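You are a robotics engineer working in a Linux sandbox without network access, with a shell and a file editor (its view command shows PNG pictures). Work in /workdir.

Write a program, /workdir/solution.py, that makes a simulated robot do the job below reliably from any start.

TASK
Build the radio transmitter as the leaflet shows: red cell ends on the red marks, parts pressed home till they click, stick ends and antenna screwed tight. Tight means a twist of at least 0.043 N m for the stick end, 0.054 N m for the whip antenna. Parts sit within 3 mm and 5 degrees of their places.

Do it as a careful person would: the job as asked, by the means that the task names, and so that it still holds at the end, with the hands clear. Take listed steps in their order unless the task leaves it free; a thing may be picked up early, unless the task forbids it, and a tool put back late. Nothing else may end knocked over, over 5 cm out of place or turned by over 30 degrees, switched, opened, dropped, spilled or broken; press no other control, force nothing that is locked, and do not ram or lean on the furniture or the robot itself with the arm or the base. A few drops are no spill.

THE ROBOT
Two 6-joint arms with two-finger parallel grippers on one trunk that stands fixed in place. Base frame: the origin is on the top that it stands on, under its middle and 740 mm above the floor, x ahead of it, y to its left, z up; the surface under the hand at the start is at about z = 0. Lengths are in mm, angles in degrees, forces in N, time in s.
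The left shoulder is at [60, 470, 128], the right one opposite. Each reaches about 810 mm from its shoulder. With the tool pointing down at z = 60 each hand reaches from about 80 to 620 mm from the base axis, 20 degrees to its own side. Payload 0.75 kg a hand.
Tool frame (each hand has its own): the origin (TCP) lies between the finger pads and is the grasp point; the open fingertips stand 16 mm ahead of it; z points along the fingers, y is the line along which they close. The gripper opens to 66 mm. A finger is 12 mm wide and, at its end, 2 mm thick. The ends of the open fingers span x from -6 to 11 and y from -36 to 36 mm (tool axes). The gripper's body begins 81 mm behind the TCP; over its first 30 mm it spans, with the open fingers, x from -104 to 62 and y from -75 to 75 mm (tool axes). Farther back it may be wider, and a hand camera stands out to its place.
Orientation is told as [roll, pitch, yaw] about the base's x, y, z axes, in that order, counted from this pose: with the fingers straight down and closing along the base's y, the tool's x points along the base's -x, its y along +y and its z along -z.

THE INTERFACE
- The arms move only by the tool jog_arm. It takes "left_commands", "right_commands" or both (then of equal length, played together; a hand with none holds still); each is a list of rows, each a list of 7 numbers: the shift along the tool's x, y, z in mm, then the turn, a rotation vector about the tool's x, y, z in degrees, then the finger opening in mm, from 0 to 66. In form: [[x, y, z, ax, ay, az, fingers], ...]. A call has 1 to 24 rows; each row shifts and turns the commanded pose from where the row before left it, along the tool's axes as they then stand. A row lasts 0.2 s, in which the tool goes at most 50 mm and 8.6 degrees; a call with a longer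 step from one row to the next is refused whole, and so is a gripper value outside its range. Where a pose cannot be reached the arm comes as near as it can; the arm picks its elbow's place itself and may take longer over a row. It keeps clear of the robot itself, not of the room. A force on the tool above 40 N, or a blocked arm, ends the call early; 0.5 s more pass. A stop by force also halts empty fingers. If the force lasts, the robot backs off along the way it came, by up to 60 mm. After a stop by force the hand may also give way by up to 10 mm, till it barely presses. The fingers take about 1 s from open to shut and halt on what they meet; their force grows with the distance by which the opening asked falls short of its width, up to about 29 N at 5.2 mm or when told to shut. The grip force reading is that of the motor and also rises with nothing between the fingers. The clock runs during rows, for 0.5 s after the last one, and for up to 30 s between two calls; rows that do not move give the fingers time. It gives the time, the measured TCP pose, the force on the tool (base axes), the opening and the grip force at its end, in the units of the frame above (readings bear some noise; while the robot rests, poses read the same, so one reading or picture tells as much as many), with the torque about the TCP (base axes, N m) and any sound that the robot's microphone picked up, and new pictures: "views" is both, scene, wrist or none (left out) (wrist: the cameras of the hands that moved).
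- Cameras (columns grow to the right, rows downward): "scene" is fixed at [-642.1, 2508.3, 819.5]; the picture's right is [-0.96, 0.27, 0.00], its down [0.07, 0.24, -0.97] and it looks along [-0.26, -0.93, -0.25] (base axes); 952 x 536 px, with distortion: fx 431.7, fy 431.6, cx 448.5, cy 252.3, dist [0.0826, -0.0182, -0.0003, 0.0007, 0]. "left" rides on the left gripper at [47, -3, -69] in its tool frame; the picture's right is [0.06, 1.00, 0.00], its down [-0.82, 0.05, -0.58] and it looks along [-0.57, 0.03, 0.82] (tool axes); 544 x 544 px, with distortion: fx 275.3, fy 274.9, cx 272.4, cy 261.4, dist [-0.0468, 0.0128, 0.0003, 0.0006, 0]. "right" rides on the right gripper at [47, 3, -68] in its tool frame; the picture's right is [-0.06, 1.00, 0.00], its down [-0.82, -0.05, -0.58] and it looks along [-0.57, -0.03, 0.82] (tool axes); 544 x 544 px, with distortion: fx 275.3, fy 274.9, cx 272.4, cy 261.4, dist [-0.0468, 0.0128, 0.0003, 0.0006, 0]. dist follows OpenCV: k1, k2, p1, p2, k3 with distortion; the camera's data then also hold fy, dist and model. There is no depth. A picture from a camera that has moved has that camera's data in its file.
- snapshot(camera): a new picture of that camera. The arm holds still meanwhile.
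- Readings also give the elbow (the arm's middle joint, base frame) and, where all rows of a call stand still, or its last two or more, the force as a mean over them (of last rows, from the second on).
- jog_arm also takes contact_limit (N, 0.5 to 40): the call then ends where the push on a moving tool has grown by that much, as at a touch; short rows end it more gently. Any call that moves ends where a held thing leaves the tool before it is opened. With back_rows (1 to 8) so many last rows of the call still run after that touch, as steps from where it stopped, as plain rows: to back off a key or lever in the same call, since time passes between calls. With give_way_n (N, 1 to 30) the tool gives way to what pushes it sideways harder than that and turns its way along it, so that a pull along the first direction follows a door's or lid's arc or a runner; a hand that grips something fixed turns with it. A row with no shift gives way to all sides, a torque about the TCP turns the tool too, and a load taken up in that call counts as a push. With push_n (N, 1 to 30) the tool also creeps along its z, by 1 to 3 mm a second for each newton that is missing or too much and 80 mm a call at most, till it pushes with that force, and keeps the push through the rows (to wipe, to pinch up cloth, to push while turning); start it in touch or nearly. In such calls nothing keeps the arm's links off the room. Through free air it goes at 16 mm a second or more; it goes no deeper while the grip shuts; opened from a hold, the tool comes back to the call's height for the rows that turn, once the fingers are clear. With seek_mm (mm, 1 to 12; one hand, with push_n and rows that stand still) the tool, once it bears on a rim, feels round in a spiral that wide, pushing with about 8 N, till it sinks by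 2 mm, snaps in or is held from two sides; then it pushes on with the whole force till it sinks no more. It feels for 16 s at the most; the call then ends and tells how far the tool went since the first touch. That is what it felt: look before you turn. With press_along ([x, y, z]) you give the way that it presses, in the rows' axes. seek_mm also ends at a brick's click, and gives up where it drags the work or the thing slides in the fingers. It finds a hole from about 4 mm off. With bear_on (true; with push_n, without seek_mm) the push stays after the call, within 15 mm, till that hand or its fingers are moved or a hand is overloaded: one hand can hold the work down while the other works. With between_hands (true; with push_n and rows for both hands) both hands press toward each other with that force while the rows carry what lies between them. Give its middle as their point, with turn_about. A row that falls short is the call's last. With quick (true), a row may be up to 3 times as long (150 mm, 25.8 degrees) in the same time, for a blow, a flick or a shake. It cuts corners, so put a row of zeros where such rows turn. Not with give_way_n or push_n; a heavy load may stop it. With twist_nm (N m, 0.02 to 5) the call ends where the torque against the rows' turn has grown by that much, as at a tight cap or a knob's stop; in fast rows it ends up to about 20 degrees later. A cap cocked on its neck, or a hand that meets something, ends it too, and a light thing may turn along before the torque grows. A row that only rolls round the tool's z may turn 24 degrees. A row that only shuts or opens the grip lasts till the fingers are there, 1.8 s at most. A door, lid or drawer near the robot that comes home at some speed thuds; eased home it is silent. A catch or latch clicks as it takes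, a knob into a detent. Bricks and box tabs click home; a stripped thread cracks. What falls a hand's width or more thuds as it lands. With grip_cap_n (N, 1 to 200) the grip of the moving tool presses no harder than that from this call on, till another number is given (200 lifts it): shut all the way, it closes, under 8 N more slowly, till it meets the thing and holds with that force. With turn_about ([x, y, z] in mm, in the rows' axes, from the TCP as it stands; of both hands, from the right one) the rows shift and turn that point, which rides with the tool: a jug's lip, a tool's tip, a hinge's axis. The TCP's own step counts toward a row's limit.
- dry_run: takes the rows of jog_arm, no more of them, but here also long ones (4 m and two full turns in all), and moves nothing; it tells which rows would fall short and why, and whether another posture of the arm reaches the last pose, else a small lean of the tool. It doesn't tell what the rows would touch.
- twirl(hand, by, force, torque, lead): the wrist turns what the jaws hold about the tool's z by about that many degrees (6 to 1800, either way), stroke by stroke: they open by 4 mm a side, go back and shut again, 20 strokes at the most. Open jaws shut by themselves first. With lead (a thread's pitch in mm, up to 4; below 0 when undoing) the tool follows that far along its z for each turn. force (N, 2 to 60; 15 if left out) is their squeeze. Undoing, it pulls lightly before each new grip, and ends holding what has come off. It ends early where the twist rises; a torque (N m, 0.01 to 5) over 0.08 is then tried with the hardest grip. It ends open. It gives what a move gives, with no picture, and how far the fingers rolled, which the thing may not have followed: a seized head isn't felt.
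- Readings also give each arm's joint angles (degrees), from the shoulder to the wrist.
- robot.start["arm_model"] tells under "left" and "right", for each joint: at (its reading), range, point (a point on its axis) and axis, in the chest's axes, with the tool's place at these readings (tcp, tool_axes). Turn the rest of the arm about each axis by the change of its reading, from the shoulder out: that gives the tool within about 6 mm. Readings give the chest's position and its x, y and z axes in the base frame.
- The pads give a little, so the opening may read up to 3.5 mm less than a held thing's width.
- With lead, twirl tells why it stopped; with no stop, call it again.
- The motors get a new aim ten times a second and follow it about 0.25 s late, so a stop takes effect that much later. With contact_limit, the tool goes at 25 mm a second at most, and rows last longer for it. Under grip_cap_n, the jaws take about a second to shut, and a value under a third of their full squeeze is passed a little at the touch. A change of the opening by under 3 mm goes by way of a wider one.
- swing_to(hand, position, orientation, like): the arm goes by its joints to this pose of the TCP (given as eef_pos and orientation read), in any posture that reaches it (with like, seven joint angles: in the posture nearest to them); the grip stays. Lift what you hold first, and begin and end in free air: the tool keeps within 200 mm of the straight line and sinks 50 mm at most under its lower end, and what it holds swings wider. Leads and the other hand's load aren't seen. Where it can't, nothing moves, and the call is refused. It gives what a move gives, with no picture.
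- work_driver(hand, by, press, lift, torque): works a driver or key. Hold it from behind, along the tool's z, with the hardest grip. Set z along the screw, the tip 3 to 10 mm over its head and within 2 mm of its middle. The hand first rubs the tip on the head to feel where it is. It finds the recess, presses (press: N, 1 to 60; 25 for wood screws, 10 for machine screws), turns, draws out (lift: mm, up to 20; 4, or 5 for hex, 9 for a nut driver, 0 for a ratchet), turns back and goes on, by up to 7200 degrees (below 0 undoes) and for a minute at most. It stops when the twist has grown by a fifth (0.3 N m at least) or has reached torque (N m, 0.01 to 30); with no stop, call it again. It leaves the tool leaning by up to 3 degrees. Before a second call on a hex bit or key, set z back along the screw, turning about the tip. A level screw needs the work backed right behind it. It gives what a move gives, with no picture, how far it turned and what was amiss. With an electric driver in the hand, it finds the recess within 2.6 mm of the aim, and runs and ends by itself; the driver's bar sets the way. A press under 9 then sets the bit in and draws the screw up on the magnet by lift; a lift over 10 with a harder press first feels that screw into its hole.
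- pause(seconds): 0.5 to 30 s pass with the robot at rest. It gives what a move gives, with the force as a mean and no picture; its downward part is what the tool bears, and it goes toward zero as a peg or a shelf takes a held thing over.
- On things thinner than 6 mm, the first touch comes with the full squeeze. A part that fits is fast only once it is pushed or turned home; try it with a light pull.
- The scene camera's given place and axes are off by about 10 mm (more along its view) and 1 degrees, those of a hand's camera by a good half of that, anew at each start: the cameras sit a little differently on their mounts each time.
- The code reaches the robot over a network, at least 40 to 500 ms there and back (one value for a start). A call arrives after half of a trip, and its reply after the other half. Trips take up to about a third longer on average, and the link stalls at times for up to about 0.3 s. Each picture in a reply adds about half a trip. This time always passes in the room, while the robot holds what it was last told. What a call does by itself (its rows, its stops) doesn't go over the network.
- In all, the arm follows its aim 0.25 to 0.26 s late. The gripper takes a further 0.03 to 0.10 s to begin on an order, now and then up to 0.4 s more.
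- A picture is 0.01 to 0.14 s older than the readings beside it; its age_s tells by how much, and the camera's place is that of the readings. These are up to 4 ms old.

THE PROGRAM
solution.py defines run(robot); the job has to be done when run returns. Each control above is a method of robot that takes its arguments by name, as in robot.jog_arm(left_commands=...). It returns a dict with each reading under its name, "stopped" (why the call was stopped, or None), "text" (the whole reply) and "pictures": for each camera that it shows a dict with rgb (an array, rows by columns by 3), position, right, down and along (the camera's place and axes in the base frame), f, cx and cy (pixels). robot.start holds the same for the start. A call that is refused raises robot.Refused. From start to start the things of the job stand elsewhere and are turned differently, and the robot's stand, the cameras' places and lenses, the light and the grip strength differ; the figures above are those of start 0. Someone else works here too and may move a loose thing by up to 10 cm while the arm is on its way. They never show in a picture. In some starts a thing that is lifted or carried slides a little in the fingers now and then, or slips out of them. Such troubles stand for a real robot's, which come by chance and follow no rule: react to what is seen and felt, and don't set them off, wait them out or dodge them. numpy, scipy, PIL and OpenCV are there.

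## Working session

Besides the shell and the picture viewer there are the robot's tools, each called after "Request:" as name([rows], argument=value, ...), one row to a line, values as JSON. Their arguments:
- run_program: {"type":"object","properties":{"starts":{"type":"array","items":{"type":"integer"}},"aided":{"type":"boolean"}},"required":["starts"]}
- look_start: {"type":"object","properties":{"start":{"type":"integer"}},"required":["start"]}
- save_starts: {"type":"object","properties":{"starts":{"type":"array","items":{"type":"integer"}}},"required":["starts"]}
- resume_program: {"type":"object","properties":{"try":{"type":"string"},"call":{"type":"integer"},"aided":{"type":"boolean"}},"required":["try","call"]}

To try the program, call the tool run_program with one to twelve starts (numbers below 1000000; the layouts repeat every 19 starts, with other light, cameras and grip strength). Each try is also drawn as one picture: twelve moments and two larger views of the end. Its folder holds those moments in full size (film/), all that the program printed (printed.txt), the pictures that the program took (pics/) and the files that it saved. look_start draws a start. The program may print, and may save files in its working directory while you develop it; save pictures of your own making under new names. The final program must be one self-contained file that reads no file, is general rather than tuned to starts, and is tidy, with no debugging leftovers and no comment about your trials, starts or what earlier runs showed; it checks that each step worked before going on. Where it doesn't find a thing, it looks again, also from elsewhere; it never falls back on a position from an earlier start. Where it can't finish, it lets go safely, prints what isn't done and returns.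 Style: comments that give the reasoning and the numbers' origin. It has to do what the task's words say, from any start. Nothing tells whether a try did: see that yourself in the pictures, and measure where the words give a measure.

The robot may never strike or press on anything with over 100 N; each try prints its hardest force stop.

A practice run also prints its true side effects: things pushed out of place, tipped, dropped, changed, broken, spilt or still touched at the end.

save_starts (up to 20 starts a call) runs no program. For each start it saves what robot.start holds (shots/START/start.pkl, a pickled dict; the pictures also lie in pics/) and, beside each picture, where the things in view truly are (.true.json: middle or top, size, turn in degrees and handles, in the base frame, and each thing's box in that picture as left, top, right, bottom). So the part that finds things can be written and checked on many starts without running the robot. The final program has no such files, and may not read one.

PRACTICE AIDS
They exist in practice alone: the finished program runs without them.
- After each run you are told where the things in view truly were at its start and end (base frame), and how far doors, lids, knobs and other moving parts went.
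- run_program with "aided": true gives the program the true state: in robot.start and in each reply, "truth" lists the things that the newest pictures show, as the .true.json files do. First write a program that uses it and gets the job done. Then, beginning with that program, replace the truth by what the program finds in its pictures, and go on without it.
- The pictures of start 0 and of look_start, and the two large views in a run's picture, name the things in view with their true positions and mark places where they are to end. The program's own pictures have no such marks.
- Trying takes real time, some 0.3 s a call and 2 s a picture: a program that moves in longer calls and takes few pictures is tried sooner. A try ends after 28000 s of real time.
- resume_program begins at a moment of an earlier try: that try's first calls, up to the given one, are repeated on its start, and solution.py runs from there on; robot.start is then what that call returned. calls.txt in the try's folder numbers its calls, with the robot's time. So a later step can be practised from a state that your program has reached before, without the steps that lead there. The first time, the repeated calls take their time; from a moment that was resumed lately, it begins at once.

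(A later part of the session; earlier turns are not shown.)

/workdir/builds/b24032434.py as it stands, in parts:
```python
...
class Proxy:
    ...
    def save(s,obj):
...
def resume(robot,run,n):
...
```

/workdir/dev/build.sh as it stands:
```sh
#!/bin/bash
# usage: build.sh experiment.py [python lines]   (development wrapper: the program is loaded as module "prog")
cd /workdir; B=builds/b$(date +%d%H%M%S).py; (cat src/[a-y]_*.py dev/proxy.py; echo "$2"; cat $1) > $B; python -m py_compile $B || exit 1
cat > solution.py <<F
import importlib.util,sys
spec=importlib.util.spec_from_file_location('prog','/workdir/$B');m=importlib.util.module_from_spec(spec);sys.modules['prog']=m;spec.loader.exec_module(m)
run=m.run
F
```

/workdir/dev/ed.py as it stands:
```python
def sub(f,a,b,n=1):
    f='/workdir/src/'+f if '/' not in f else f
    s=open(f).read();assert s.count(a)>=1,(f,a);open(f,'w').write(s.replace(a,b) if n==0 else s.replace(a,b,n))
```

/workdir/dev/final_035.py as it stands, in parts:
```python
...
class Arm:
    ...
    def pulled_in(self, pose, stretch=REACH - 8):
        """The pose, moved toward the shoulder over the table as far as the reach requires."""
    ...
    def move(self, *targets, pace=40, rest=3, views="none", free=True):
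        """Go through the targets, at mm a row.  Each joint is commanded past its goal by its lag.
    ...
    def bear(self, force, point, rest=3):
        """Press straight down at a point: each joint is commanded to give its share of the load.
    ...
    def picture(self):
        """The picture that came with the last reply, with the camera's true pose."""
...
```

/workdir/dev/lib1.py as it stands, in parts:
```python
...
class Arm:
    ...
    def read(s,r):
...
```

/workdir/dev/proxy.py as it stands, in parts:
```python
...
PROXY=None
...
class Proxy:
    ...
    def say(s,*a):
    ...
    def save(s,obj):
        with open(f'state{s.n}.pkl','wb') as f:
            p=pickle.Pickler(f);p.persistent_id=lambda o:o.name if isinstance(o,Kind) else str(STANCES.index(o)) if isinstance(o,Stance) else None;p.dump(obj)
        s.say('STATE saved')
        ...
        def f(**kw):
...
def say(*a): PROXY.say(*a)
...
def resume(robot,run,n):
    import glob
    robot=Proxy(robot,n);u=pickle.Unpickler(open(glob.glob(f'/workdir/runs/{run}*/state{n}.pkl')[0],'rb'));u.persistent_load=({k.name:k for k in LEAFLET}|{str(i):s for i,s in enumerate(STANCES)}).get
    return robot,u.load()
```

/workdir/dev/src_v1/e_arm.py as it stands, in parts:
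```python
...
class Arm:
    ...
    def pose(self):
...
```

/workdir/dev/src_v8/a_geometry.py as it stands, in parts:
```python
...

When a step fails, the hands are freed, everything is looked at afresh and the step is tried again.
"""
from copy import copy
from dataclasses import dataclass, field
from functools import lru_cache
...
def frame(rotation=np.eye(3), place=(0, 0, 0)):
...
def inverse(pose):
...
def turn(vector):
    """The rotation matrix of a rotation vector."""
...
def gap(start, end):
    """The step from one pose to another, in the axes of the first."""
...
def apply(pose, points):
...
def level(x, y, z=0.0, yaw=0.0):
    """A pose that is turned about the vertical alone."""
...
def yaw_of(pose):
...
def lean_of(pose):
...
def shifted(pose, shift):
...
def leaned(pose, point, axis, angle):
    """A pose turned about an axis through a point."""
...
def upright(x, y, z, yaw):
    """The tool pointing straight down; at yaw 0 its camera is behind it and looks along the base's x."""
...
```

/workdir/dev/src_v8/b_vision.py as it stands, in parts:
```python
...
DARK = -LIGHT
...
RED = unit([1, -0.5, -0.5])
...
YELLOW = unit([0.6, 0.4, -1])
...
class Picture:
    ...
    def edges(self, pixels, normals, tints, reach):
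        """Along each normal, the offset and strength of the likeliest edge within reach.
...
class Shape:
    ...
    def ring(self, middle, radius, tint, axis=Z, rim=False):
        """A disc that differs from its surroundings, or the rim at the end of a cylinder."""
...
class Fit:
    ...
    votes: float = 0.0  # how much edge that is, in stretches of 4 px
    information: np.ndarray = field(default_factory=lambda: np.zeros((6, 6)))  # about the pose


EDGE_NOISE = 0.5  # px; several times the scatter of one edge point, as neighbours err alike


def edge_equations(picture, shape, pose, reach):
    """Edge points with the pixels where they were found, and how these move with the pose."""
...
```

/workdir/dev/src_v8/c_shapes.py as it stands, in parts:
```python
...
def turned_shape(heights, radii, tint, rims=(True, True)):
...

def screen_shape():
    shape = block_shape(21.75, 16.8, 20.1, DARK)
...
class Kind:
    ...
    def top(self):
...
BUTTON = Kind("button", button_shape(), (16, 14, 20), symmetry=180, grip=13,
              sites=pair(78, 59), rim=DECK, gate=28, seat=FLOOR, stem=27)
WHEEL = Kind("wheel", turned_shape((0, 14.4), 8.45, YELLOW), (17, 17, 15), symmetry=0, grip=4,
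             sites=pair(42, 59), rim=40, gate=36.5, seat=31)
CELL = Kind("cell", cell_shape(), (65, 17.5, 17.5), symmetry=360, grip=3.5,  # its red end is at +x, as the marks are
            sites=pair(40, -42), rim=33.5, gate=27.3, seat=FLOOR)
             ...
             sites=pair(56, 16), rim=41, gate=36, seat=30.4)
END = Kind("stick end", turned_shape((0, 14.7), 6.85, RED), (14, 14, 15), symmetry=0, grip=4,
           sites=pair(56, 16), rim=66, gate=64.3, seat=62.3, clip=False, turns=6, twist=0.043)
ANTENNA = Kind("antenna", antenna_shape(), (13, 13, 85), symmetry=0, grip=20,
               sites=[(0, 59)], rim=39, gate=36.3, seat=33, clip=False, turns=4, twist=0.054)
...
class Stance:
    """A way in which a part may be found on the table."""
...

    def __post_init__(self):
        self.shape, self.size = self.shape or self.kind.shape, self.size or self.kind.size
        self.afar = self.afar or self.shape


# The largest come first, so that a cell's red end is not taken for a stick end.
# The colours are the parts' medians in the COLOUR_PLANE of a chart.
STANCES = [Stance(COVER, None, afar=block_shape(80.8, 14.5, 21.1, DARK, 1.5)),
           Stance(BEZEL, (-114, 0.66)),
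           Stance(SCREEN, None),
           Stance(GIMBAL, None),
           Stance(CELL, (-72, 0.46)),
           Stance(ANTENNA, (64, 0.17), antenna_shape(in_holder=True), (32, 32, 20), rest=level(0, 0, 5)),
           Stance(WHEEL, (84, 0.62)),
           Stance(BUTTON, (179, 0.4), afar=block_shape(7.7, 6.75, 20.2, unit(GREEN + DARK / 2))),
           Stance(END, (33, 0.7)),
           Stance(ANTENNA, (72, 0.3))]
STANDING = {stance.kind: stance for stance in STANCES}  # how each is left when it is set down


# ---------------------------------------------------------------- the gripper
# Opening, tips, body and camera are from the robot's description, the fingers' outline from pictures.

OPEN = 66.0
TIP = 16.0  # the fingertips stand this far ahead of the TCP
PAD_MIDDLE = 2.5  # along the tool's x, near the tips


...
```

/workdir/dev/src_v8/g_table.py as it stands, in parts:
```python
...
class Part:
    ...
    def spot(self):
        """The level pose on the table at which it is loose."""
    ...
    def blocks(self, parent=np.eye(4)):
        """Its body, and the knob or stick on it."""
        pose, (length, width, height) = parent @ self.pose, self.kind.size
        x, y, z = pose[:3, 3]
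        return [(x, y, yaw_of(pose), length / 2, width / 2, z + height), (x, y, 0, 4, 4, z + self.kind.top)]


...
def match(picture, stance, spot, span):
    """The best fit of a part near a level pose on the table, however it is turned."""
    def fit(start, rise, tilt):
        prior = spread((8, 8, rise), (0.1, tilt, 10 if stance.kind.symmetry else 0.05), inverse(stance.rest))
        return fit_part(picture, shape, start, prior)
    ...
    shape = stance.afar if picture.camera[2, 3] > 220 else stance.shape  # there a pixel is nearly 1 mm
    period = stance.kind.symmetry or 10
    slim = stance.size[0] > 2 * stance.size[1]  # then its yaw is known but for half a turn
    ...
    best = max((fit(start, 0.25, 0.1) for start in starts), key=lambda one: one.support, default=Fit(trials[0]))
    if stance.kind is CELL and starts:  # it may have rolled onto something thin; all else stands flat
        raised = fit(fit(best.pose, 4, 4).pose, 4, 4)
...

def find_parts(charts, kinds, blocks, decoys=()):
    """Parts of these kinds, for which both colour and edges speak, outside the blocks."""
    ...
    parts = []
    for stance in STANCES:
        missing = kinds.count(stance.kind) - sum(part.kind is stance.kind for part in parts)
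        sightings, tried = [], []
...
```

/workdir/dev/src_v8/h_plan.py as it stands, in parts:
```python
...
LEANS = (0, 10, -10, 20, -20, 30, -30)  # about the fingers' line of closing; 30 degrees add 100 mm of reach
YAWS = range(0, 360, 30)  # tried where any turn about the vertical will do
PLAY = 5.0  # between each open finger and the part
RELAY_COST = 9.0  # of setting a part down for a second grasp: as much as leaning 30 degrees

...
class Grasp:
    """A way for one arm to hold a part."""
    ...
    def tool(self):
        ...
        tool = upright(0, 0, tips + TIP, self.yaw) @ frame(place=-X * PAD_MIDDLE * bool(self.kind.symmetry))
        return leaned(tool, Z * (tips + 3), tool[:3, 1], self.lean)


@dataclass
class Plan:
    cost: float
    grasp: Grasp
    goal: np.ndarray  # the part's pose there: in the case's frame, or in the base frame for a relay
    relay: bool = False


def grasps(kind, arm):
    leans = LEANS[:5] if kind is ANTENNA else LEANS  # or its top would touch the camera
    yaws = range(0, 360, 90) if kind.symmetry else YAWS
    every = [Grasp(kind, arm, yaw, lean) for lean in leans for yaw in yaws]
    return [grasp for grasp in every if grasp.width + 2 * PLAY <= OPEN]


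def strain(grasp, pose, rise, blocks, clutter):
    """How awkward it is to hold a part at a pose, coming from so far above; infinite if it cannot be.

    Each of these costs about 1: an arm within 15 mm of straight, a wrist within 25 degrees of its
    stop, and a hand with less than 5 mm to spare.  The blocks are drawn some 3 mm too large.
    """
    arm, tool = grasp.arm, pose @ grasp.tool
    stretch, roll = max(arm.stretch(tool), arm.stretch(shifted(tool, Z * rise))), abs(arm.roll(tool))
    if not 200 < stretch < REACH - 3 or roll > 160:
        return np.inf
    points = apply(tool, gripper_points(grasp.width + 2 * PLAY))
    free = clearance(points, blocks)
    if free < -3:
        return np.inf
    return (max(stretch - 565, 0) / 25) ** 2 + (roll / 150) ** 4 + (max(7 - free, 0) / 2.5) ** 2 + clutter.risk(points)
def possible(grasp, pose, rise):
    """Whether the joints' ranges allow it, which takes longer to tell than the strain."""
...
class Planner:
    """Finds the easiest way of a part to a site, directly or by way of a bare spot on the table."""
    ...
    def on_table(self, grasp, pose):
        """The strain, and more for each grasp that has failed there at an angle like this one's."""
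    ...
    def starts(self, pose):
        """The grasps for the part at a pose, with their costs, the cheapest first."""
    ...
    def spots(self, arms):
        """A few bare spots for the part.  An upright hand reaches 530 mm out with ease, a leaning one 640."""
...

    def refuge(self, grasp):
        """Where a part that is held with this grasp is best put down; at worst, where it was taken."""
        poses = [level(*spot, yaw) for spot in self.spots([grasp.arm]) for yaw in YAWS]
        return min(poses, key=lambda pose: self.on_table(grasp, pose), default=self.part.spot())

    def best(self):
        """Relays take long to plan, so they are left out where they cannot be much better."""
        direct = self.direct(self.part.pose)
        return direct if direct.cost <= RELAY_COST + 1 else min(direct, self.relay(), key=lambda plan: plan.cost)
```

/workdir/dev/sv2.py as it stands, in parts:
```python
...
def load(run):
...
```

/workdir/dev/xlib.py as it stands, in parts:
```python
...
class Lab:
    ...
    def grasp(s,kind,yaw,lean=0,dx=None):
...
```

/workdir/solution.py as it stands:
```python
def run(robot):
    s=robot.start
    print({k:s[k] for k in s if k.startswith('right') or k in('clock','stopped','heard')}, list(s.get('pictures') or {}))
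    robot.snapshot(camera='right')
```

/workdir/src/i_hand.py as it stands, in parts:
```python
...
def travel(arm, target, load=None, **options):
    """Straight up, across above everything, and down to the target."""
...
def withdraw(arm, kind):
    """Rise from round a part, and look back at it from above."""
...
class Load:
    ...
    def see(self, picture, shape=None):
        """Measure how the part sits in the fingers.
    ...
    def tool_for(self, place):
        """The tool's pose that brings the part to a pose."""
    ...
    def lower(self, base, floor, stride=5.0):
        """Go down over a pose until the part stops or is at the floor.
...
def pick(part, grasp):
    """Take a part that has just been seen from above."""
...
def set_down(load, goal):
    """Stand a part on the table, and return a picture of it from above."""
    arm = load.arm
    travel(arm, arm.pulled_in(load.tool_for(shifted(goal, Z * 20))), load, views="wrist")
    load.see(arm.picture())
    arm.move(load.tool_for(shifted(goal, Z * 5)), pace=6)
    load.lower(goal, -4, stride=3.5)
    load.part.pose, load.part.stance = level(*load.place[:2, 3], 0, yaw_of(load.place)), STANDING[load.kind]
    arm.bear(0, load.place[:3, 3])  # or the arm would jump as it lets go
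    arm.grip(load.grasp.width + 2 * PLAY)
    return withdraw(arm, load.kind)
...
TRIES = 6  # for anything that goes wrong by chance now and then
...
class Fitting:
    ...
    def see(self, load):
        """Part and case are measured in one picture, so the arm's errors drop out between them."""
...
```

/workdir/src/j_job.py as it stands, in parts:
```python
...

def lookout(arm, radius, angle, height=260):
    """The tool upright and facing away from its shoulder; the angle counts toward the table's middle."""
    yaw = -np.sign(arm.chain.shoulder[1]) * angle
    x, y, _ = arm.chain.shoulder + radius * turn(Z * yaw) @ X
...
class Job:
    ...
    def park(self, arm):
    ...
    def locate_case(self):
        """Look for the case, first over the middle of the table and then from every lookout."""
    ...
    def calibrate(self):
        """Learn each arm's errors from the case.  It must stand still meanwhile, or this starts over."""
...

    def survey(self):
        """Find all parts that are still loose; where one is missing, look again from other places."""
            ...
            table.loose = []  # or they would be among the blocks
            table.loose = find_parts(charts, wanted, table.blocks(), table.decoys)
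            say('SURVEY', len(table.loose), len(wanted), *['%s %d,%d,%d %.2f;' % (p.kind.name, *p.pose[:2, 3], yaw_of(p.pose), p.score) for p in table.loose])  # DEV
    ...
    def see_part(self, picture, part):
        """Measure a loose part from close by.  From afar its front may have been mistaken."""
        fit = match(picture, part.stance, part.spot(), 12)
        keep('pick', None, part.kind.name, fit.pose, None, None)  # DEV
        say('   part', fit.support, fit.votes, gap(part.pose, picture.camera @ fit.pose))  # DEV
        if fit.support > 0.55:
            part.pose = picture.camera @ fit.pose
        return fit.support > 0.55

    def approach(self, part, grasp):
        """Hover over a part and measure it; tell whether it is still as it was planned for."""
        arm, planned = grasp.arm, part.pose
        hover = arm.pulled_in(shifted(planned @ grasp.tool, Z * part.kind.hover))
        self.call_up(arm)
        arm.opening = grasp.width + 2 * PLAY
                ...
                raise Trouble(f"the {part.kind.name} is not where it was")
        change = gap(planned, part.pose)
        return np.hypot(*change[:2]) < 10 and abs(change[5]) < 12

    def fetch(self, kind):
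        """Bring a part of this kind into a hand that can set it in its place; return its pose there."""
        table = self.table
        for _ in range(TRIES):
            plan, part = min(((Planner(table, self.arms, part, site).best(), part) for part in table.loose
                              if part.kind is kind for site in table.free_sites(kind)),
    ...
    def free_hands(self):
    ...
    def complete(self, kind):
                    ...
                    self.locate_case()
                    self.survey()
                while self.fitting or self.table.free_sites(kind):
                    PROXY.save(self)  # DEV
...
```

```bash
cd /workdir && cp dev/final_035.py solution.py && diff -r src dev/src_v8 && cat > dev/ed_t.py <<'E'
import re
def sub(f,a,b):
    p='/workdir/src/'+f;s=open(p).read();assert s.count(a)==1,(f,a,s.count(a));open(p,'w').write(s.replace(a,b))

# --- vision
sub('b_vision.py','''np.zeros((6, 6)))  # about the pose
''','''np.zeros((6, 6)))  # about the pose

    @property
    def merit(self):
        """The edges found less those missed: a fair measure between shapes with more and fewer edges."""
        return self.votes * (2 - 1 / self.support) if self.support else -np.inf
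''')

# --- shapes
sub('c_shapes.py','''def screen_shape():''','''def cap_shape(height, radius, tint, bore):
    shape = turned_shape((0, height), radius, tint)
    shape.ring(Z * 0, bore, DARK, -Z)  # the hole in its underside tells which way up it is
    return shape


def screen_shape():''')
sub('c_shapes.py','turned_shape((0, 14.4), 8.45, YELLOW)','cap_shape(14.4, 8.45, YELLOW, 3.3)')
sub('c_shapes.py','turned_shape((0, 14.7), 6.85, RED)','cap_shape(14.7, 6.85, RED, 2.3)')
sub('c_shapes.py','''    def __post_init__(self):
        self.shape, self.size = self.shape or self.kind.shape, self.size or self.kind.size
        self.afar = self.afar or self.shape
''','''    def __post_init__(self):
        self.shape, self.size = self.shape or self.kind.shape, self.size or self.kind.size
        self.afar = self.afar or self.shape

    @property
    def fallen(self):
        return self.rest[2, 2] < 0.5

    @property
    def lying(self):
        return abs(self.rest[2, 2]) < 0.5

    @property
    def symmetry(self):
        return 360 if self.lying else self.kind.symmetry

    def toppled(self, angle, spin=0):
        """The stance after a spin about the part's axis and a fall toward +x."""
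        rotation = turn(Y * angle) @ turn(Z * spin)
        size = tuple(abs(rotation).round() @ self.size)
        rest = frame(rotation, Z * size[2] / 2) @ level(0, 0, -self.size[2] / 2)
        return replace(self, size=size, rest=rest)
''')
sub('c_shapes.py','''STANDING = {stance.kind: stance for stance in STANCES}  # how each is left when it is set down
''','''STANDING = {stance.kind: stance for stance in STANCES}  # how each is left when it is set down
# The slender parts may topple when they drop.  Lying, the antenna shows mostly its black whip.
FALLEN = [STANDING[kind].toppled(angle) for kind in (WHEEL, END) for angle in (90, 180)]
FALLEN += [STANDING[BUTTON].toppled(90, spin) for spin in (0, 90)] + [Stance(ANTENNA, None).toppled(90)]


def loose_stances(kind):
    """The ways in which a part may come to rest on the bare table."""
    return [STANDING[kind], *(stance for stance in FALLEN if stance.kind is kind)]
''')
sub('a_geometry.py','import dataclass, field','import dataclass, field, replace')
sub('a_geometry.py','''When a step fails, the hands are freed, everything is looked at afresh and the step is tried again.
''','''When a step fails, the hands are freed, everything is looked at afresh and the step is tried again.
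A part that has toppled is stood up again by quarter turns.
''')

# --- table
sub('g_table.py','''        """Its body, and the knob or stick on it."""
''','''        """Its body, and the knob or stick on it."""
        if self.stance and self.stance.fallen:
            spot, (length, width, height) = self.spot(), self.stance.size
            return [(*spot[:2, 3], yaw_of(spot), length / 2, width / 2, height)]
''')
sub('g_table.py','10 if stance.kind.symmetry else 0.05','10 if stance.symmetry else 0.05')
sub('g_table.py','period = stance.kind.symmetry or 10','period = stance.symmetry or 10')
sub('g_table.py','''    if stance.kind is CELL and starts:''','''    if stance.lying:  # its two ends differ by no more than a hole or a knob
        about = inverse(stance.rest) @ level(0, 0, 0, 180) @ stance.rest
        return max(best, fit(best.pose @ about, 0.25, 0.1), key=lambda one: one.merit)
    if stance.kind is CELL and starts:''')
sub('g_table.py','''def find_parts(charts, kinds, blocks, decoys=()):''','''def find_parts(charts, stances, kinds, blocks, decoys=()):''')
sub('g_table.py','''    for stance in STANCES:
''','''    for stance in stances:
''')

# --- plan
sub('h_plan.py','''        return leaned(tool, Z * (tips + 3), tool[:3, 1], self.lean)

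''','''        return leaned(tool, Z * (tips + 3), tool[:3, 1], self.lean)

    def landing(self, spot, yaw):
        """The part's pose as it is set down at a spot."""
        return level(*spot, yaw)


@dataclass
class FallenGrasp(Grasp):
    """A way to hold a fallen part.  Yaw and lean count from the table; at yaw 0 the camera is over its top."""
    stance: Stance
    swing: float = 0.0  # by how much the hand leans back before it lets go

    @property
    def width(self):
        return self.stance.size[1]

    @property
    def tool(self):
        """The pads take it at its axis; the antenna high up, so that the hand can lean farther over it."""
        grip = apply(self.stance.rest, Z * self.kind.size[2] * (0.65 if self.kind is ANTENNA else 0.5))
        tool = upright(0, 0, TIP - 3, 180) @ frame(place=-X * PAD_MIDDLE)
        return inverse(self.stance.rest) @ level(*grip, self.yaw) @ frame(turn(Y * self.lean)) @ tool

    def landing(self, spot, yaw):
        """It comes down on an edge, and drops from there onto its next face."""
        swung = frame(turn(-Y * self.swing))
        height = abs(swung[2, :3]) @ self.stance.size / 2
        middle = level(0, 0, -self.stance.size[2] / 2, -self.yaw) @ self.stance.rest
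        return level(*spot[:2], height, yaw) @ swung @ middle

''')
sub('h_plan.py','''RELAY_COST = 9.0''','''STEEPEST = 38.0  # at this lean, either way, camera and gripper pass some 20 mm over the table
RELAY_COST = 9.0''')
sub('h_plan.py','''    def refuge(self, grasp):
        """Where a part that is held with this grasp is best put down; at worst, where it was taken."""
        poses = [level(*spot, yaw) for spot in self.spots([grasp.arm]) for yaw in YAWS]
        return min(poses, key=lambda pose: self.on_table(grasp, pose), default=self.part.spot())

    def best(self):
        """Relays take long to plan, so they are left out where they cannot be much better."""
''','''    def easiest(self, grasps, poses, onward=lambda pose: 0):
        """The cheapest possible pairing of a grasp with a pose on the table."""
        plans = [Plan(self.on_table(grasp, pose) + onward(pose), grasp, pose) for grasp, pose in product(grasps, poses)]
        plans = sorted((plan for plan in plans if plan.cost < np.inf), key=lambda plan: plan.cost)
        return next((plan for plan in plans if possible(plan.grasp, plan.goal, self.kind.lift)), Plan(np.inf, None, None))

    def refuge(self, grasp, onward=lambda pose: 0):
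        """Where a part that is held with this grasp is best put down; at worst, where it was taken."""
        poses = [grasp.landing(spot, yaw) for spot in self.spots([grasp.arm]) for yaw in YAWS]
        plan, here = self.easiest([grasp], poses, onward), self.part.spot()
        return plan.goal if plan.grasp else grasp.landing(here[:3, 3], yaw_of(here))

    def righting(self):
        """The plan for a quarter turn of a fallen part; without room for that, for moving it into the open.

        The hand swings from its steepest lean one way to the same the other way.  That leaves 14 degrees,
        from which a squat part drops onto its face; the antenna has to be turned all the way.
        """
        kind, stance, here = self.kind, self.part.stance, [self.part.pose]
        turns = [FallenGrasp(kind, arm, yaw, STEEPEST, stance, 90 if kind is ANTENNA else 2 * STEEPEST)
                 for arm in self.arms for yaw in ([0] if stance.lying else YAWS)]
        moves = [FallenGrasp(kind, arm, yaw, lean, stance)
                 for arm, yaw, lean in product(self.arms, (0, 180) if stance.lying else YAWS, LEANS)]
        turned, moved = self.easiest(turns, here), self.easiest(moves, here)
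        if moved.cost + RELAY_COST / 2 < turned.cost:
            goal = self.refuge(moved.grasp, lambda pose: min(self.on_table(grasp, pose) for grasp in turns))
            return Plan(2 * RELAY_COST + moved.cost, moved.grasp, goal, relay=True)
        return Plan(RELAY_COST + turned.cost, turned.grasp, turned.grasp and self.refuge(turned.grasp), relay=True)

    def best(self):
        """Relays take long to plan, so they are left out where they cannot be much better."""
        if self.part.stance.fallen:
            return self.righting()
''')

# --- hand
sub('i_hand.py','''    """Stand a part on the table, and return a picture of it from above."""
    arm = load.arm
    travel(arm, arm.pulled_in(load.tool_for(shifted(goal, Z * 20))), load, views="wrist")
    load.see(arm.picture())
    arm.move(load.tool_for(shifted(goal, Z * 5)), pace=6)
    load.lower(goal, -4, stride=3.5)
    load.part.pose, load.part.stance = level(*load.place[:2, 3], 0, yaw_of(load.place)), STANDING[load.kind]
    arm.bear(0, load.place[:3, 3])  # or the arm would jump as it lets go
''','''    """Put a part on the table, and return a picture of it from above.

    A drop of a few mm can topple it.  So the command sinks until the hand no longer follows, and
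    is no higher than the calibration (good to 2 mm) allows for a touch.
    """
    arm, part, height = load.arm, load.part, np.inf
    travel(arm, arm.pulled_in(load.tool_for(shifted(goal, Z * 20))), load, views="wrist")
    load.see(arm.picture())
    arm.move(load.tool_for(shifted(goal, Z * 6)), pace=6)
    for wanted in np.arange(2, -9, -2.5):
        arm.move(load.tool_for(shifted(goal, Z * wanted)), pace=3, free=False)
        before, height = height, (load.place - goal)[2, 3]
        say('   touch down', float(wanted), height, (load.place - goal)[:2, 3], 'F', np.array(arm.reply[arm.side + '_contact_force']))  # DEV
        if before - height < 1 and height < 2:
            break
    middle = apply(load.place, Z * load.kind.size[2] / 2)
    part.stance = min(loose_stances(load.kind), key=lambda stance: abs(stance.rest[2, 2] - goal[2, 2]))
    part.pose = level(*middle[:2], 0, yaw_of(load.place @ inverse(part.stance.rest))) @ part.stance.rest
    arm.bear(0, load.place[:3, 3])  # or the arm would jump as it lets go
    say('   let go at', (load.place - goal)[:3, 3], lean_of(load.place))  # DEV
''')

# --- job
sub('j_job.py','''    def survey(self):''','''    def survey(self, stances):''')
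sub('j_job.py','find_parts(charts, wanted,','find_parts(charts, stances, wanted,')
sub('j_job.py','''                    self.survey()
''','''                    self.survey(STANCES + FALLEN)
''')
sub('j_job.py','''        self.survey()
''','''        self.survey(STANCES)
''')
sub('j_job.py','''        """Measure a loose part from close by.  From afar its front may have been mistaken."""
        fit = match(picture, part.stance, part.spot(), 12)
''','''        """Measure a loose part from close by.  From afar its front, or which way up it is, may have been mistaken.

        From some sides two stances look alike, so another one has to be clearly better.
        """
        fits = {stance: match(picture, stance, part.spot(), 12) for stance in {part.stance, *loose_stances(part.kind)}}
        stance = max(fits, key=lambda one: fits[one].merit + CLEARLY * (one is part.stance))
        fit = fits[stance]
        say('   stances', *['%s%d:%.2f/%.1f' % ('*' * (s is part.stance), np.degrees(np.arccos(s.rest[2, 2].round(3))), f.support, f.merit) for s, f in fits.items()])  # DEV
''')
sub('j_job.py','''            part.pose = picture.camera @ fit.pose
''','''            part.pose, part.stance = picture.camera @ fit.pose, stance
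''')
sub('j_job.py','''        arm, planned = grasp.arm, part.pose
        hover = arm.pulled_in(shifted(planned @ grasp.tool, Z * part.kind.hover))
''','''        arm, planned = grasp.arm, copy(part)
        hover = arm.pulled_in(shifted(part.pose @ grasp.tool, Z * part.kind.hover))
''')
sub('j_job.py','''        change = gap(planned, part.pose)
        return np.hypot''','''        change = gap(planned.spot(), part.spot())
        return part.stance is planned.stance and np.hypot''')
sub('j_job.py','''        table = self.table
        for _ in range(TRIES):
''','''        table = self.table
        for _ in range(2 * TRIES):  # a part on its head takes two turns first, and a second look for each
''')
sub('j_job.py','''

def lookout(''','''CLEARLY = 4.0  # of a fit's merit: half of what the hole in a wheel gives


def lookout(''')
E
python dev/ed_t.py && sed -i 's/str(STANCES.index(o))/str((STANCES+FALLEN).index(o))/; s/enumerate(STANCES)/enumerate(STANCES+FALLEN)/' dev/proxy.py && cat dev/full.py dev/see2.py dev/xlib.py dev/lib1.py | head -120; ls runs | tr '\n' ' '
```

```text
import traceback
_run=run
def run(robot):
    robot=Proxy(robot)
    try: _run(robot)
    except Exception: say(traceback.format_exc());raise
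    say('END')
# python see2.py run start:n start:n ... -> tmp/a.png
from see import *
import argparse,os
p=argparse.ArgumentParser();p.add_argument('run');p.add_argument('n',nargs='+');p.add_argument('-c',default='0,400,0,544');p.add_argument('-s',type=float,default=.72);p.add_argument('-k',type=int,default=4);p.add_argument('-p',action='store_true');a=p.parse_args()
if os.path.exists('/workdir/tmp/a.png'): os.remove('/workdir/tmp/a.png')
import see;ims=[];real=see.mont
def grab(i,c,f): ims.extend(i)
see.mont=grab
for t in a.n:
    s,ns=t.split(':');run=f'/workdir/runs/{a.run}_start{s}';have=sorted(int(f.split('/p')[-1][:4]) for f in glob.glob(run+'/p[0-9]*.png'))
    k=len(ims);show(run,[min(have,key=lambda h:abs(h-int(n))) for n in ns.split(',')],tuple(map(int,a.c.split(','))),a.s,a.k,not a.p)
    for im in ims[k:]: cv2.putText(im,'s'+s,(70,22),0,.8,(0,0,255),2)
real(ims,a.k,'/workdir/tmp/a.png')
SPEC=dict(screen=((44,34),11.5,20,30),button=((16,14),11.5,20,30),gimbal=((40,40),11.5,20,30),bezel=((52,52),5,30,41),wheel=((17,17),4,30,40),end=((14,14),4,56,66),cell=((65,17.5),3.5,20.4,33.5),cover=((161,29),10,20.4,38),antenna=((12,12),22,30,39))
NAMES={'screen module':'screen','button module':'button','stick gimbal':'gimbal','gimbal bezel':'bezel','trim wheel':'wheel','stick end':'end','round cell':'cell','battery cover':'cover','whip antenna':'antenna'}
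class Lab:
    def __init__(s,robot):
        s.robot=robot;s.arms={k:Arm(robot,k) for k in('left','right')};s.placed=[]
        s.park={'left':upright(250,330,200,-40),'right':upright(250,-330,200,40)}
    def restore(s,robot,path):
        n,A,s.case,s.truth=pickle.load(open(path,'rb'));s.arms={}
        for k,(c,lag,aim,ris) in A.items():
            a=s.arms[k]=Arm.__new__(Arm);a.robot,a.side,a.chain,a.lag,a.aim,a.rising,a.opening=robot,k,c,lag,aim,ris,66.;a.wrist_in_tool=apply(inverse(c.tool_at_home),c.points[4]);a.take(robot.start)
        s.robot=robot;s.placed=[];s.park={'left':upright(250,330,200,-40),'right':upright(250,-330,200,40)}
    def grasp(s,kind,yaw,lean=0,dx=None):
        h=SPEC[kind][1];dx=(0 if kind in('end','antenna','wheel') else 2.5) if dx is None else dx
        G=upright(0,0,h+TIP,yaw)@frame(place=(-dx,0,0))
        return leaned(G,(0,0,h+3),G[:3,1],-lean)
    def high(s,a,T,z=130):
        for zz in range(z,40,-10):
            H=shifted(T,Z*(zz-T[2,3]))
            if a.posture(H) is not None: return H
    def pick(s,a,kind,P,G):
        sh=SHAPES[kind]();w=SPEC[kind][0][int(abs(G[1,1])>.5)];a.opening=min(66,w+16)
        a.move(s.high(a,a.pose),s.high(a,P@G));pic=a.look(shifted(P@G,Z*(45 if kind!='antenna' else 60)));E=inverse(pic.camera)@P
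        T=search_edges(pic,sh,[E],grid((E[:3,0],7,1),(E[:3,1],7,1)),3)[0];rnd=kind in('wheel','end','antenna')
        f=fit_edges(pic,sh,T,spread((5,5,.7),(.3,.3,.1 if rnd else 5)));keep('pick',a.side,kind,f.pose,a.chain.mount(),a.width);Q=pic.camera@f.pose;say('pick',kind,'support',f.support,gap(P,Q))
        Q=level(*Q[:2,3],P[2,3],yaw_of(Q));T=Q@G;a.move(shifted(T,Z*22),pace=20,rest=2);say(' over',np.array(a.miss(shifted(T,Z*22))))
        a.move(shifted(T,Z*3),pace=8,rest=3);o=[np.array(a.miss(shifted(T,Z*3)))]
        for i in range(3):
            a.move(T,pace=8,rest=3);o.append(np.array(a.miss(T)))
            if np.all(o[-1]<(1,1,.8)): break
        say(' down',*o);a.grip(0);say(' width',a.width,'in hand by plan',gap(inverse(G),inverse(a.pose)@Q));held=inverse(a.pose)@Q
        pic=a.look(shifted(T,Z*15),shifted(T,Z*50),pace=15);return s.in_hand(a,kind,pic,held,inverse(G))
    def in_hand(s,a,kind,pic,held,ref):
        sh=SHAPES[kind]();M=inverse(a.chain.mount());E=M@held;rnd=kind in('wheel','end','antenna')
        T=search_edges(pic,sh,[E],grid((M[:3,0],3,1),(M[:3,1],2,1),(M[:3,2],3,1.5)),3)[0]
        f=fit_edges(pic,sh,T,spread((3,3,3),(2,2,.1 if rnd else 2)));keep('held',a.side,kind,f.pose,a.chain.mount(),a.width);H=inverse(M)@f.pose
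        say(' held',f.support,f.votes,'vs ideal',gap(ref,H),'sd',np.sqrt(np.diag(np.linalg.inv(f.information+1e-2*np.eye(6)))),'w',a.width);return H
    def scene(s):
        sh=case_shape()
        for k,T in s.placed: sh.add(SHAPES[k](),T,edges=False)
        return sh
    def see_case(s,a,pic,kind=None,held=None):
        E=inverse(pic.camera)@s.case;sh=s.scene()
        if kind: sh.add(SHAPES[kind](),inverse(s.case)@a.pose@held,edges=False)
        T=search_edges(pic,sh,[E],grid((E[:3,0],6,1),(E[:3,1],6,1)),3)[0]
        f=fit_edges(pic,sh,T,spread((5,5,.3),(.05,.05,2)));keep('case',a.side,list(s.placed),f.pose,a.chain.mount(),a.width);C=pic.camera@f.pose;say(' case',f.support,f.votes,gap(s.case,C));return C
    def over(s,a,kind,held,site):
        rim=SPEC[kind][3];S=level(site[0],site[1],0,site[2]);T=s.case@S@inverse(held)
        a.move(s.high(a,a.pose),s.high(a,T));pic=a.look(shifted(T,Z*(rim+15)),pace=25)
        held=s.in_hand(a,kind,pic,held,held);C=s.see_case(a,pic,kind,held);s.case=level(*C[:2,3],0,yaw_of(C))
        s.C,s.S,s.held,s.kind=C,S,held,kind;T=shifted(C@S@inverse(held),Z*(rim+4));o=[]
        for i in range(3):
            a.move(T,pace=6,rest=3);o.append(np.array(a.miss(T)))
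            if np.all(o[-1]<(.6,2.5,.8)): break
        say(' above',*o);s.where(a,'ready')
    def where(s,a,tag):
        say('  ',tag,gap(s.C@s.S,a.pose@s.held),'F',np.array(a.reply[a.side+'_contact_force']),'M',np.array(a.reply[a.side+'_ft_torque']),'w',a.width,'t',a.reply['clock'])
    def down(s,a): return (a.pose[:3,:3].T@-Z).tolist()
    def push(s,a,n,rows=3,**kw):
        a.jog([np.zeros(6)]*rows,push_n=n,press_along=s.down(a),**kw);a.aim=None;s.where(a,'push %s %s'%(n,kw))
    def check(s,a):
        pic=a.look();H=s.in_hand(a,s.kind,pic,s.held,s.held);C=s.see_case(a,pic,s.kind,H);say('   seen at',gap(C@s.S,a.pose@H));s.held=H;s.C=C
    def release(s,a):
        a.grip(min(66,a.width+9));s.where(a,'open');up=-np.array(s.down(a));a.jog([np.r_[up*12,0,0,0]]*4);a.aim=None;s.where(a,'up')
        pic=a.look();C=s.see_case(a,pic);sh=SHAPES[s.kind]();E=inverse(pic.camera)@C@s.S@level(0,0,SPEC[s.kind][2])
        T=search_edges(pic,sh,[E],grid((E[:3,0],3,1),(E[:3,1],3,1),(E[:3,2],12,1)),3)[0];sh.add(case_shape(),inverse(s.S@level(0,0,SPEC[s.kind][2])),edges=False)
        f=fit_edges(pic,sh,T,spread(3,(2,2,.1 if s.kind in('wheel','end','antenna') else 2)));keep('left',a.side,s.kind,f.pose,a.chain.mount(),a.width);R=inverse(C)@pic.camera@f.pose;say('   LEFT AT',f.support,gap(s.S,R));s.placed.append((s.kind,s.S@level(0,0,R[2,3])))
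    def part(s,kind,near):
        return level(near[0],near[1],5*(kind=='antenna'),near[2])
def resume(robot,run,n):
    import glob
    robot=Proxy(robot,n);return robot,pickle.load(open(glob.glob(f'/workdir/runs/{run}*')[0]+f'/state{n}.pkl','rb'))
def lift(L,a,d=30):
    up=-np.array(L.down(a));a.jog([np.r_[up*d/5,0,0,0]]*5);a.aim=None;L.where(a,'lifted')
KJ=np.array([.75,4.63,3.96,1.37,.65,.18])
def torques(a,F,point=None):
    T,p,ax=a.chain.links(a.chain.bent(a.joints));point=apply(T,Z*TIP) if point is None else point
    return np.cross(ax,point-p)@F/1000
def read_tau(a):
    T,p,ax=a.chain.links(a.joints);F=np.array(a.reply.get(a.side+'_mean force',a.reply[a.side+'_contact_force']));M=np.array(a.reply[a.side+'_ft_torque'])
    return -(np.cross(ax,T[:3,3]-p)@F/1000+ax@M)
def to_aim(a,aim,rows=3,rest=3,**kw):
    P=[a.chain.told(a.aim+(aim-a.aim)*k/rows) for k in range(rows+1)];a.jog([gap(p,q) for p,q in zip(P,P[1:])]+[np.zeros(6)]*rest,**kw);a.aim=None if a.reply['stopped'] else aim

def at(L,a,z,off=(0,0)): return L.C@L.S@level(off[0],off[1],z)@inverse(L.held)
def state(L,a): return gap(L.C@L.S,a.pose@L.held)
def press(L,a,f,z=None):
    e=state(L,a);T=at(L,a,e[2] if z is None else z,e[:2]);a.move(T,pace=5,rest=0) if a.aim is None else None
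    q=a.posture(T);base=q+a.lag.mean(0);F=-Z*f
    to_aim(a,base+torques(a,F,apply(T@L.held,Z*10))/KJ,rows=4);L.where(a,'press %d'%f)
def unpress(L,a):
    if a.aim is None: return
    to_aim(a,a.joints+a.lag.mean(0),rows=2,rest=1)
import numpy as np, cv2, pickle, time
from scipy.spatial.transform import Rotation as Rot
R0=np.diag([-1.,1,-1])
def rpy(o): return Rot.from_euler('xyz',o,degrees=True).as_matrix()@R0
def to_rpy(R): return Rot.from_matrix(R@R0).as_euler('xyz',degrees=True)
class Arm:
    def __init__(s,robot,side):
        s.robot=robot;s.side=side;s.read(robot.start)
002_start15 003_start0 004_start0 004_start1 004_start9 005_start0 005_start3 006_start0 007_start0 008_start0 009_start0 010_start0 011_start0 012_start0 013_start0 014_start0 015_start0 016_start0 017_start0 017_start3 018_start20 018_start21 018_start22 018_start23 018_start24 018_start25 018_start26 018_start27 018_start28 018_start29 019_start19 019_start30 019_start31 019_start32 019_start33 019_start34 019_start35 019_start36 019_start37 020_start0 021_start0 022_start38 022_start39 022_start40 022_start41 022_start42 022_start43 022_start44 022_start45 022_start46 022_start47 023_start45 024_start48 024_start49 024_start50 024_start51 024_start52 024_start53 024_start54 024_start55 024_start56 024_start57 024_start64 024_start65 025_start51 026_start58 026_start59 026_start60 026_start61 026_start62 026_start63 026_start66 026_start67 026_start70 026_start72 026_start75 026_start76 027_start101 027_start102 028_start102 029_start103 029_start104 029_start105 029_start106 029_start107 029_start108 029_start109 029_start110 029_start111 029_start112 029_start113 029_start114 030_start200 030_start201 030_start202 030_start203 030_start204 030_start205 030_start206 030_start207 030_start208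 030_start209 031_start210 031_start211 031_start212 031_start213 031_start214 031_start215 031_start216 031_start217 031_start218 032_start210 033_start210 034_start210 035_start300 035_start301 035_start302 035_start303 035_start304 035_start305 035_start306 035_start307 035_start308 035_start309 035_start310 035_start311 036_start312 036_start313 036_start314 036_start315 036_start316 036_start317 036_start318 036_start319 036_start320 036_start321 037_start315 
```

```bash
cd /workdir && cat > dev/x_topple.py <<'E'
import traceback
def topple(job,part,yaws,stance=None):
    stance=stance or part.stance;kind=part.kind
    P=Planner(job.table,job.arms,part,kind.sites[0])
    g=P.easiest([FallenGrasp(kind,a,y,38,stance,76) for a in job.arms for y in yaws],[part.pose])
    say('TOPPLE',kind.name,g.cost)
    if g.cost>6: return False
    goal=P.refuge(g.grasp)
    job.approach(part,g.grasp);job.load=load=pick(part,g.grasp);load.see(withdraw(load.arm,kind))
    job.see_part(set_down(load,goal),part);job.load=None
    return True
def stand(job,part):
    for _ in range(8):
        if not part.stance.fallen: say('STANDS',part.kind.name,part.pose[:3,3]);return
        plan=Planner(job.table,job.arms,part,part.kind.sites[0]).best()
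        say('PLAN',part.kind.name,part.pose[:3,3],part.pose[:3,2],plan.cost,plan.grasp and (plan.grasp.arm.side,plan.grasp.yaw,plan.grasp.lean,plan.grasp.swing,plan.goal[:3,3]))
        if not plan.grasp: return
        if not job.approach(part,plan.grasp): continue
        job.load=load=pick(part,plan.grasp);load.see(withdraw(load.arm,part.kind))
        job.see_part(set_down(load,plan.goal),part);job.load=None
def stage1(job):
    job.calibrate();job.survey(STANCES)
    for kind in (BUTTON,WHEEL,END):
        for i,part in enumerate([p for p in job.table.loose if p.kind is kind]):
            try:
                if kind is BUTTON: topple(job,part,(0,180)) if i==0 else topple(job,part,(90,270))
                elif topple(job,part,YAWS) and i==1 and part.stance.lying: topple(job,part,(180,))
            except Trouble as t: say('TROUBLE',t);job.free_hands()
    part=[p for p in job.table.loose if p.kind is ANTENNA][0];P=Planner(job.table,job.arms,part,ANTENNA.sites[0])
    g=P.easiest([Grasp(ANTENNA,a,y,0) for a in job.arms for y in YAWS],[part.pose]).grasp or P.starts(part.pose)[0][1]
    job.approach(part,g);load=pick(part,g);withdraw(g.arm,ANTENNA);goal=P.refuge(g)
    tool=load.tool_for(shifted(goal,Z*6));travel(g.arm,leaned(tool,goal[:3,3]+Z*20,tool[:3,1],25),load);g.arm.grip(60);withdraw(g.arm,ANTENNA)
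def stage2(job):
    job.locate_case();job.survey(STANCES+FALLEN);PROXY.save(job)
    say('FOUND',[(p.kind.name,p.pose[:3,2].round(1).tolist()) for p in job.table.loose if p.stance.fallen])
    for part in [p for p in job.table.loose if p.kind in (BUTTON,WHEEL,END,ANTENNA)]:
        try:
            if not part.stance.fallen and part.stance is STANDING[part.kind]:
                job.approach(part,Planner(job.table,job.arms,part,part.kind.sites[0]).best().grasp)
            stand(job,part)
        except Trouble as t: say('TROUBLE',t);job.free_hands()
    for a in job.arms: job.park(a)
def run(robot):
    try:
        if 'RUN' in globals(): robot,job=resume(robot,RUN,CALL)
        else:
            robot=Proxy(robot);job=Job(robot);stage1(job);PROXY.save(job)
        stage2(job)
    except Exception: say(traceback.format_exc());raise
    say('END')
E
bash dev/build.sh dev/x_topple.py
```

```text
(no output)
```

Request:
run_program(starts=[3,11])

```text
start 3: the program ran to its end; ended at 597 s after 196 calls; force stops 0; side effects: none; picture: runs/038_start3/film.png
truly, at the start (base frame, mm): transmitter case middle [353.0, 31.0, 20.0], turned -90.0 degrees; stick gimbal middle [211.0, 83.0, 23.0], turned 157.0 degrees; stick gimbal middle [290.0, 183.0, 23.0], turned 62.0 degrees; screen module middle [180.0, 167.0, 11.0], turned 176.0 degrees; gimbal bezel middle [431.0, 238.0, 8.0], turned -20.0 degrees; stick end middle [448.0, -238.0, 8.0], turned 142.0 degrees; button module middle [475.0, -98.0, 14.0], turned 90.0 degrees; trim wheel middle [216.0, -114.0, 8.0], turned 93.0 degrees; round cell middle [414.0, -127.0, 9.0], turned 165.0 degrees; gimbal bezel middle [157.0, 274.0, 8.0], turned -35.0 degrees; stick end middle [242.0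, -13.0, 8.0], turned -147.0 degrees; button module middle [453.0, -61.0, 14.0], turned -96.0 degrees; trim wheel middle [176.0, -68.0, 8.0], turned -47.0 degrees; round cell middle [378.0, -188.0, 9.0], turned 162.0 degrees; battery cover middle [482.0, 57.0, 11.0], turned 100.0 degrees; whip antenna middle [490.0, -190.0, 48.0], turned -90.0 degrees
truly, at the end (base frame, mm): transmitter case middle [353.0, 31.0, 20.0], turned -90.0 degrees; stick gimbal middle [211.0, 83.0, 23.0], turned 157.0 degrees; stick gimbal middle [290.0, 183.0, 23.0], turned 62.0 degrees; screen module middle [180.0, 167.0, 11.0], turned 176.0 degrees; gimbal bezel middle [431.0, 238.0, 8.0], turned -20.0 degrees; stick end middle [191.0, -269.0, 8.0], turned 134.0 degrees; button module middle [475.0, -98.0, 14.0], turned 90.0 degrees; trim wheel middle [118.0, 59.0, 8.0], turned 133.0 degrees; round cell middle [414.0, -127.0, 9.0], turned 165.0 degrees; gimbal bezel middle [157.0, 274.0, 8.0], turned -35.0 degrees; button module middle [453.0, -61.0, 14.0], turned -96.0 degrees; trim wheel middle [119.0, -45.0, 8.0], turned -168.0 degrees; round cell middle [378.0, -188.0, 9.0], turned 162.0 degrees; battery cover middle [482.0, 57.0, 11.0], turned 100.0 degrees; whip antenna middle [247.0, -174.0, 9.0], turned -31.0 degrees; propeller tube middle [297.0, 475.0, 43.0], turned -90.0 degrees

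start 11: the program crashed; ended at 433 s after 178 calls; force stops 0; side effects: tx aerial is still touched; picture: runs/038_start11/film.png
truly, at the start (base frame, mm): transmitter case middle [415.0, 52.0, 20.0], turned -128.0 degrees; stick gimbal middle [388.0, 285.0, 23.0], turned 139.0 degrees; stick gimbal middle [163.0, 48.0, 23.0], turned -119.0 degrees; screen module middle [262.0, 146.0, 11.0], turned -73.0 degrees; gimbal bezel middle [375.0, 411.0, 8.0], turned -71.0 degrees; stick end middle [431.0, -211.0, 8.0], turned -3.0 degrees; button module middle [399.0, -134.0, 14.0], turned -129.0 degrees; trim wheel middle [327.0, 210.0, 8.0], turned 144.0 degrees; round cell middle [221.0, -107.0, 12.0], turned -14.0 degrees; stick end middle [438.0, -152.0, 8.0], turned -14.0 degrees; button module middle [183.0, -242.0, 14.0], turned 77.0 degrees; trim wheel middle [358.0, -175.0, 8.0], turned 110.0 degrees; round cell middle [270.0, -210.0, 9.0], turned 62.0 degrees; battery cover middle [203.0, -29.0, 11.0], turned -168.0 degrees; whip antenna middle [490.0, -190.0, 48.0], turned -90.0 degrees; drone battery middle [290.0, -280.0, 11.0], turned -84.0 degrees
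truly, at the end (base frame, mm): 
Traceback (most recent call last):
  File "/workdir/builds/b24044745.py", line 2283, in run
    robot=Proxy(robot);job=Job(robot);stage1(job);PROXY.save(job)
                                      ~~~~~~^^^^^
  File "/workdir/builds/b24044745.py", line 2268, in stage1
    tool=load.tool_for(shifted(goal,Z*6));travel(g.arm,leaned(tool,goal[:3,3]+Z*20,tool[:3,1],25),load);g.arm.grip(60);withdraw(g.arm,ANTENNA)
                                          ~~~~~~^^^^^^^^^^^^^^^^^^^^^^^^^^^^^^^^^^^^^^^^^^^^^^^^^^^^^^^
  File "/workdir/builds/b24044745.py", line 1618, in travel
    arm.move(aloft(arm.pose), aloft(target), target, pace=(30, 45, 25), **options)
    ~~~~~~~~^^^^^^^^^^^^^^^^^^^^^^^^^^^^^^^^^^^^^^^^^^^^^^^^^^^^^^^^^^^^^^^^^^^^^^
  File "/workdir/builds/b24044745.py", line 994, in move
    for joints in self.path(targets, pace):
                  ~~~~~~~~~^^^^^^^^^^^^^^^
  File "/workdir/builds/b24044745.py", line 971, in path
    raise Trouble("a pose is out of reach")
prog.Trouble: a pose is out of reach
```

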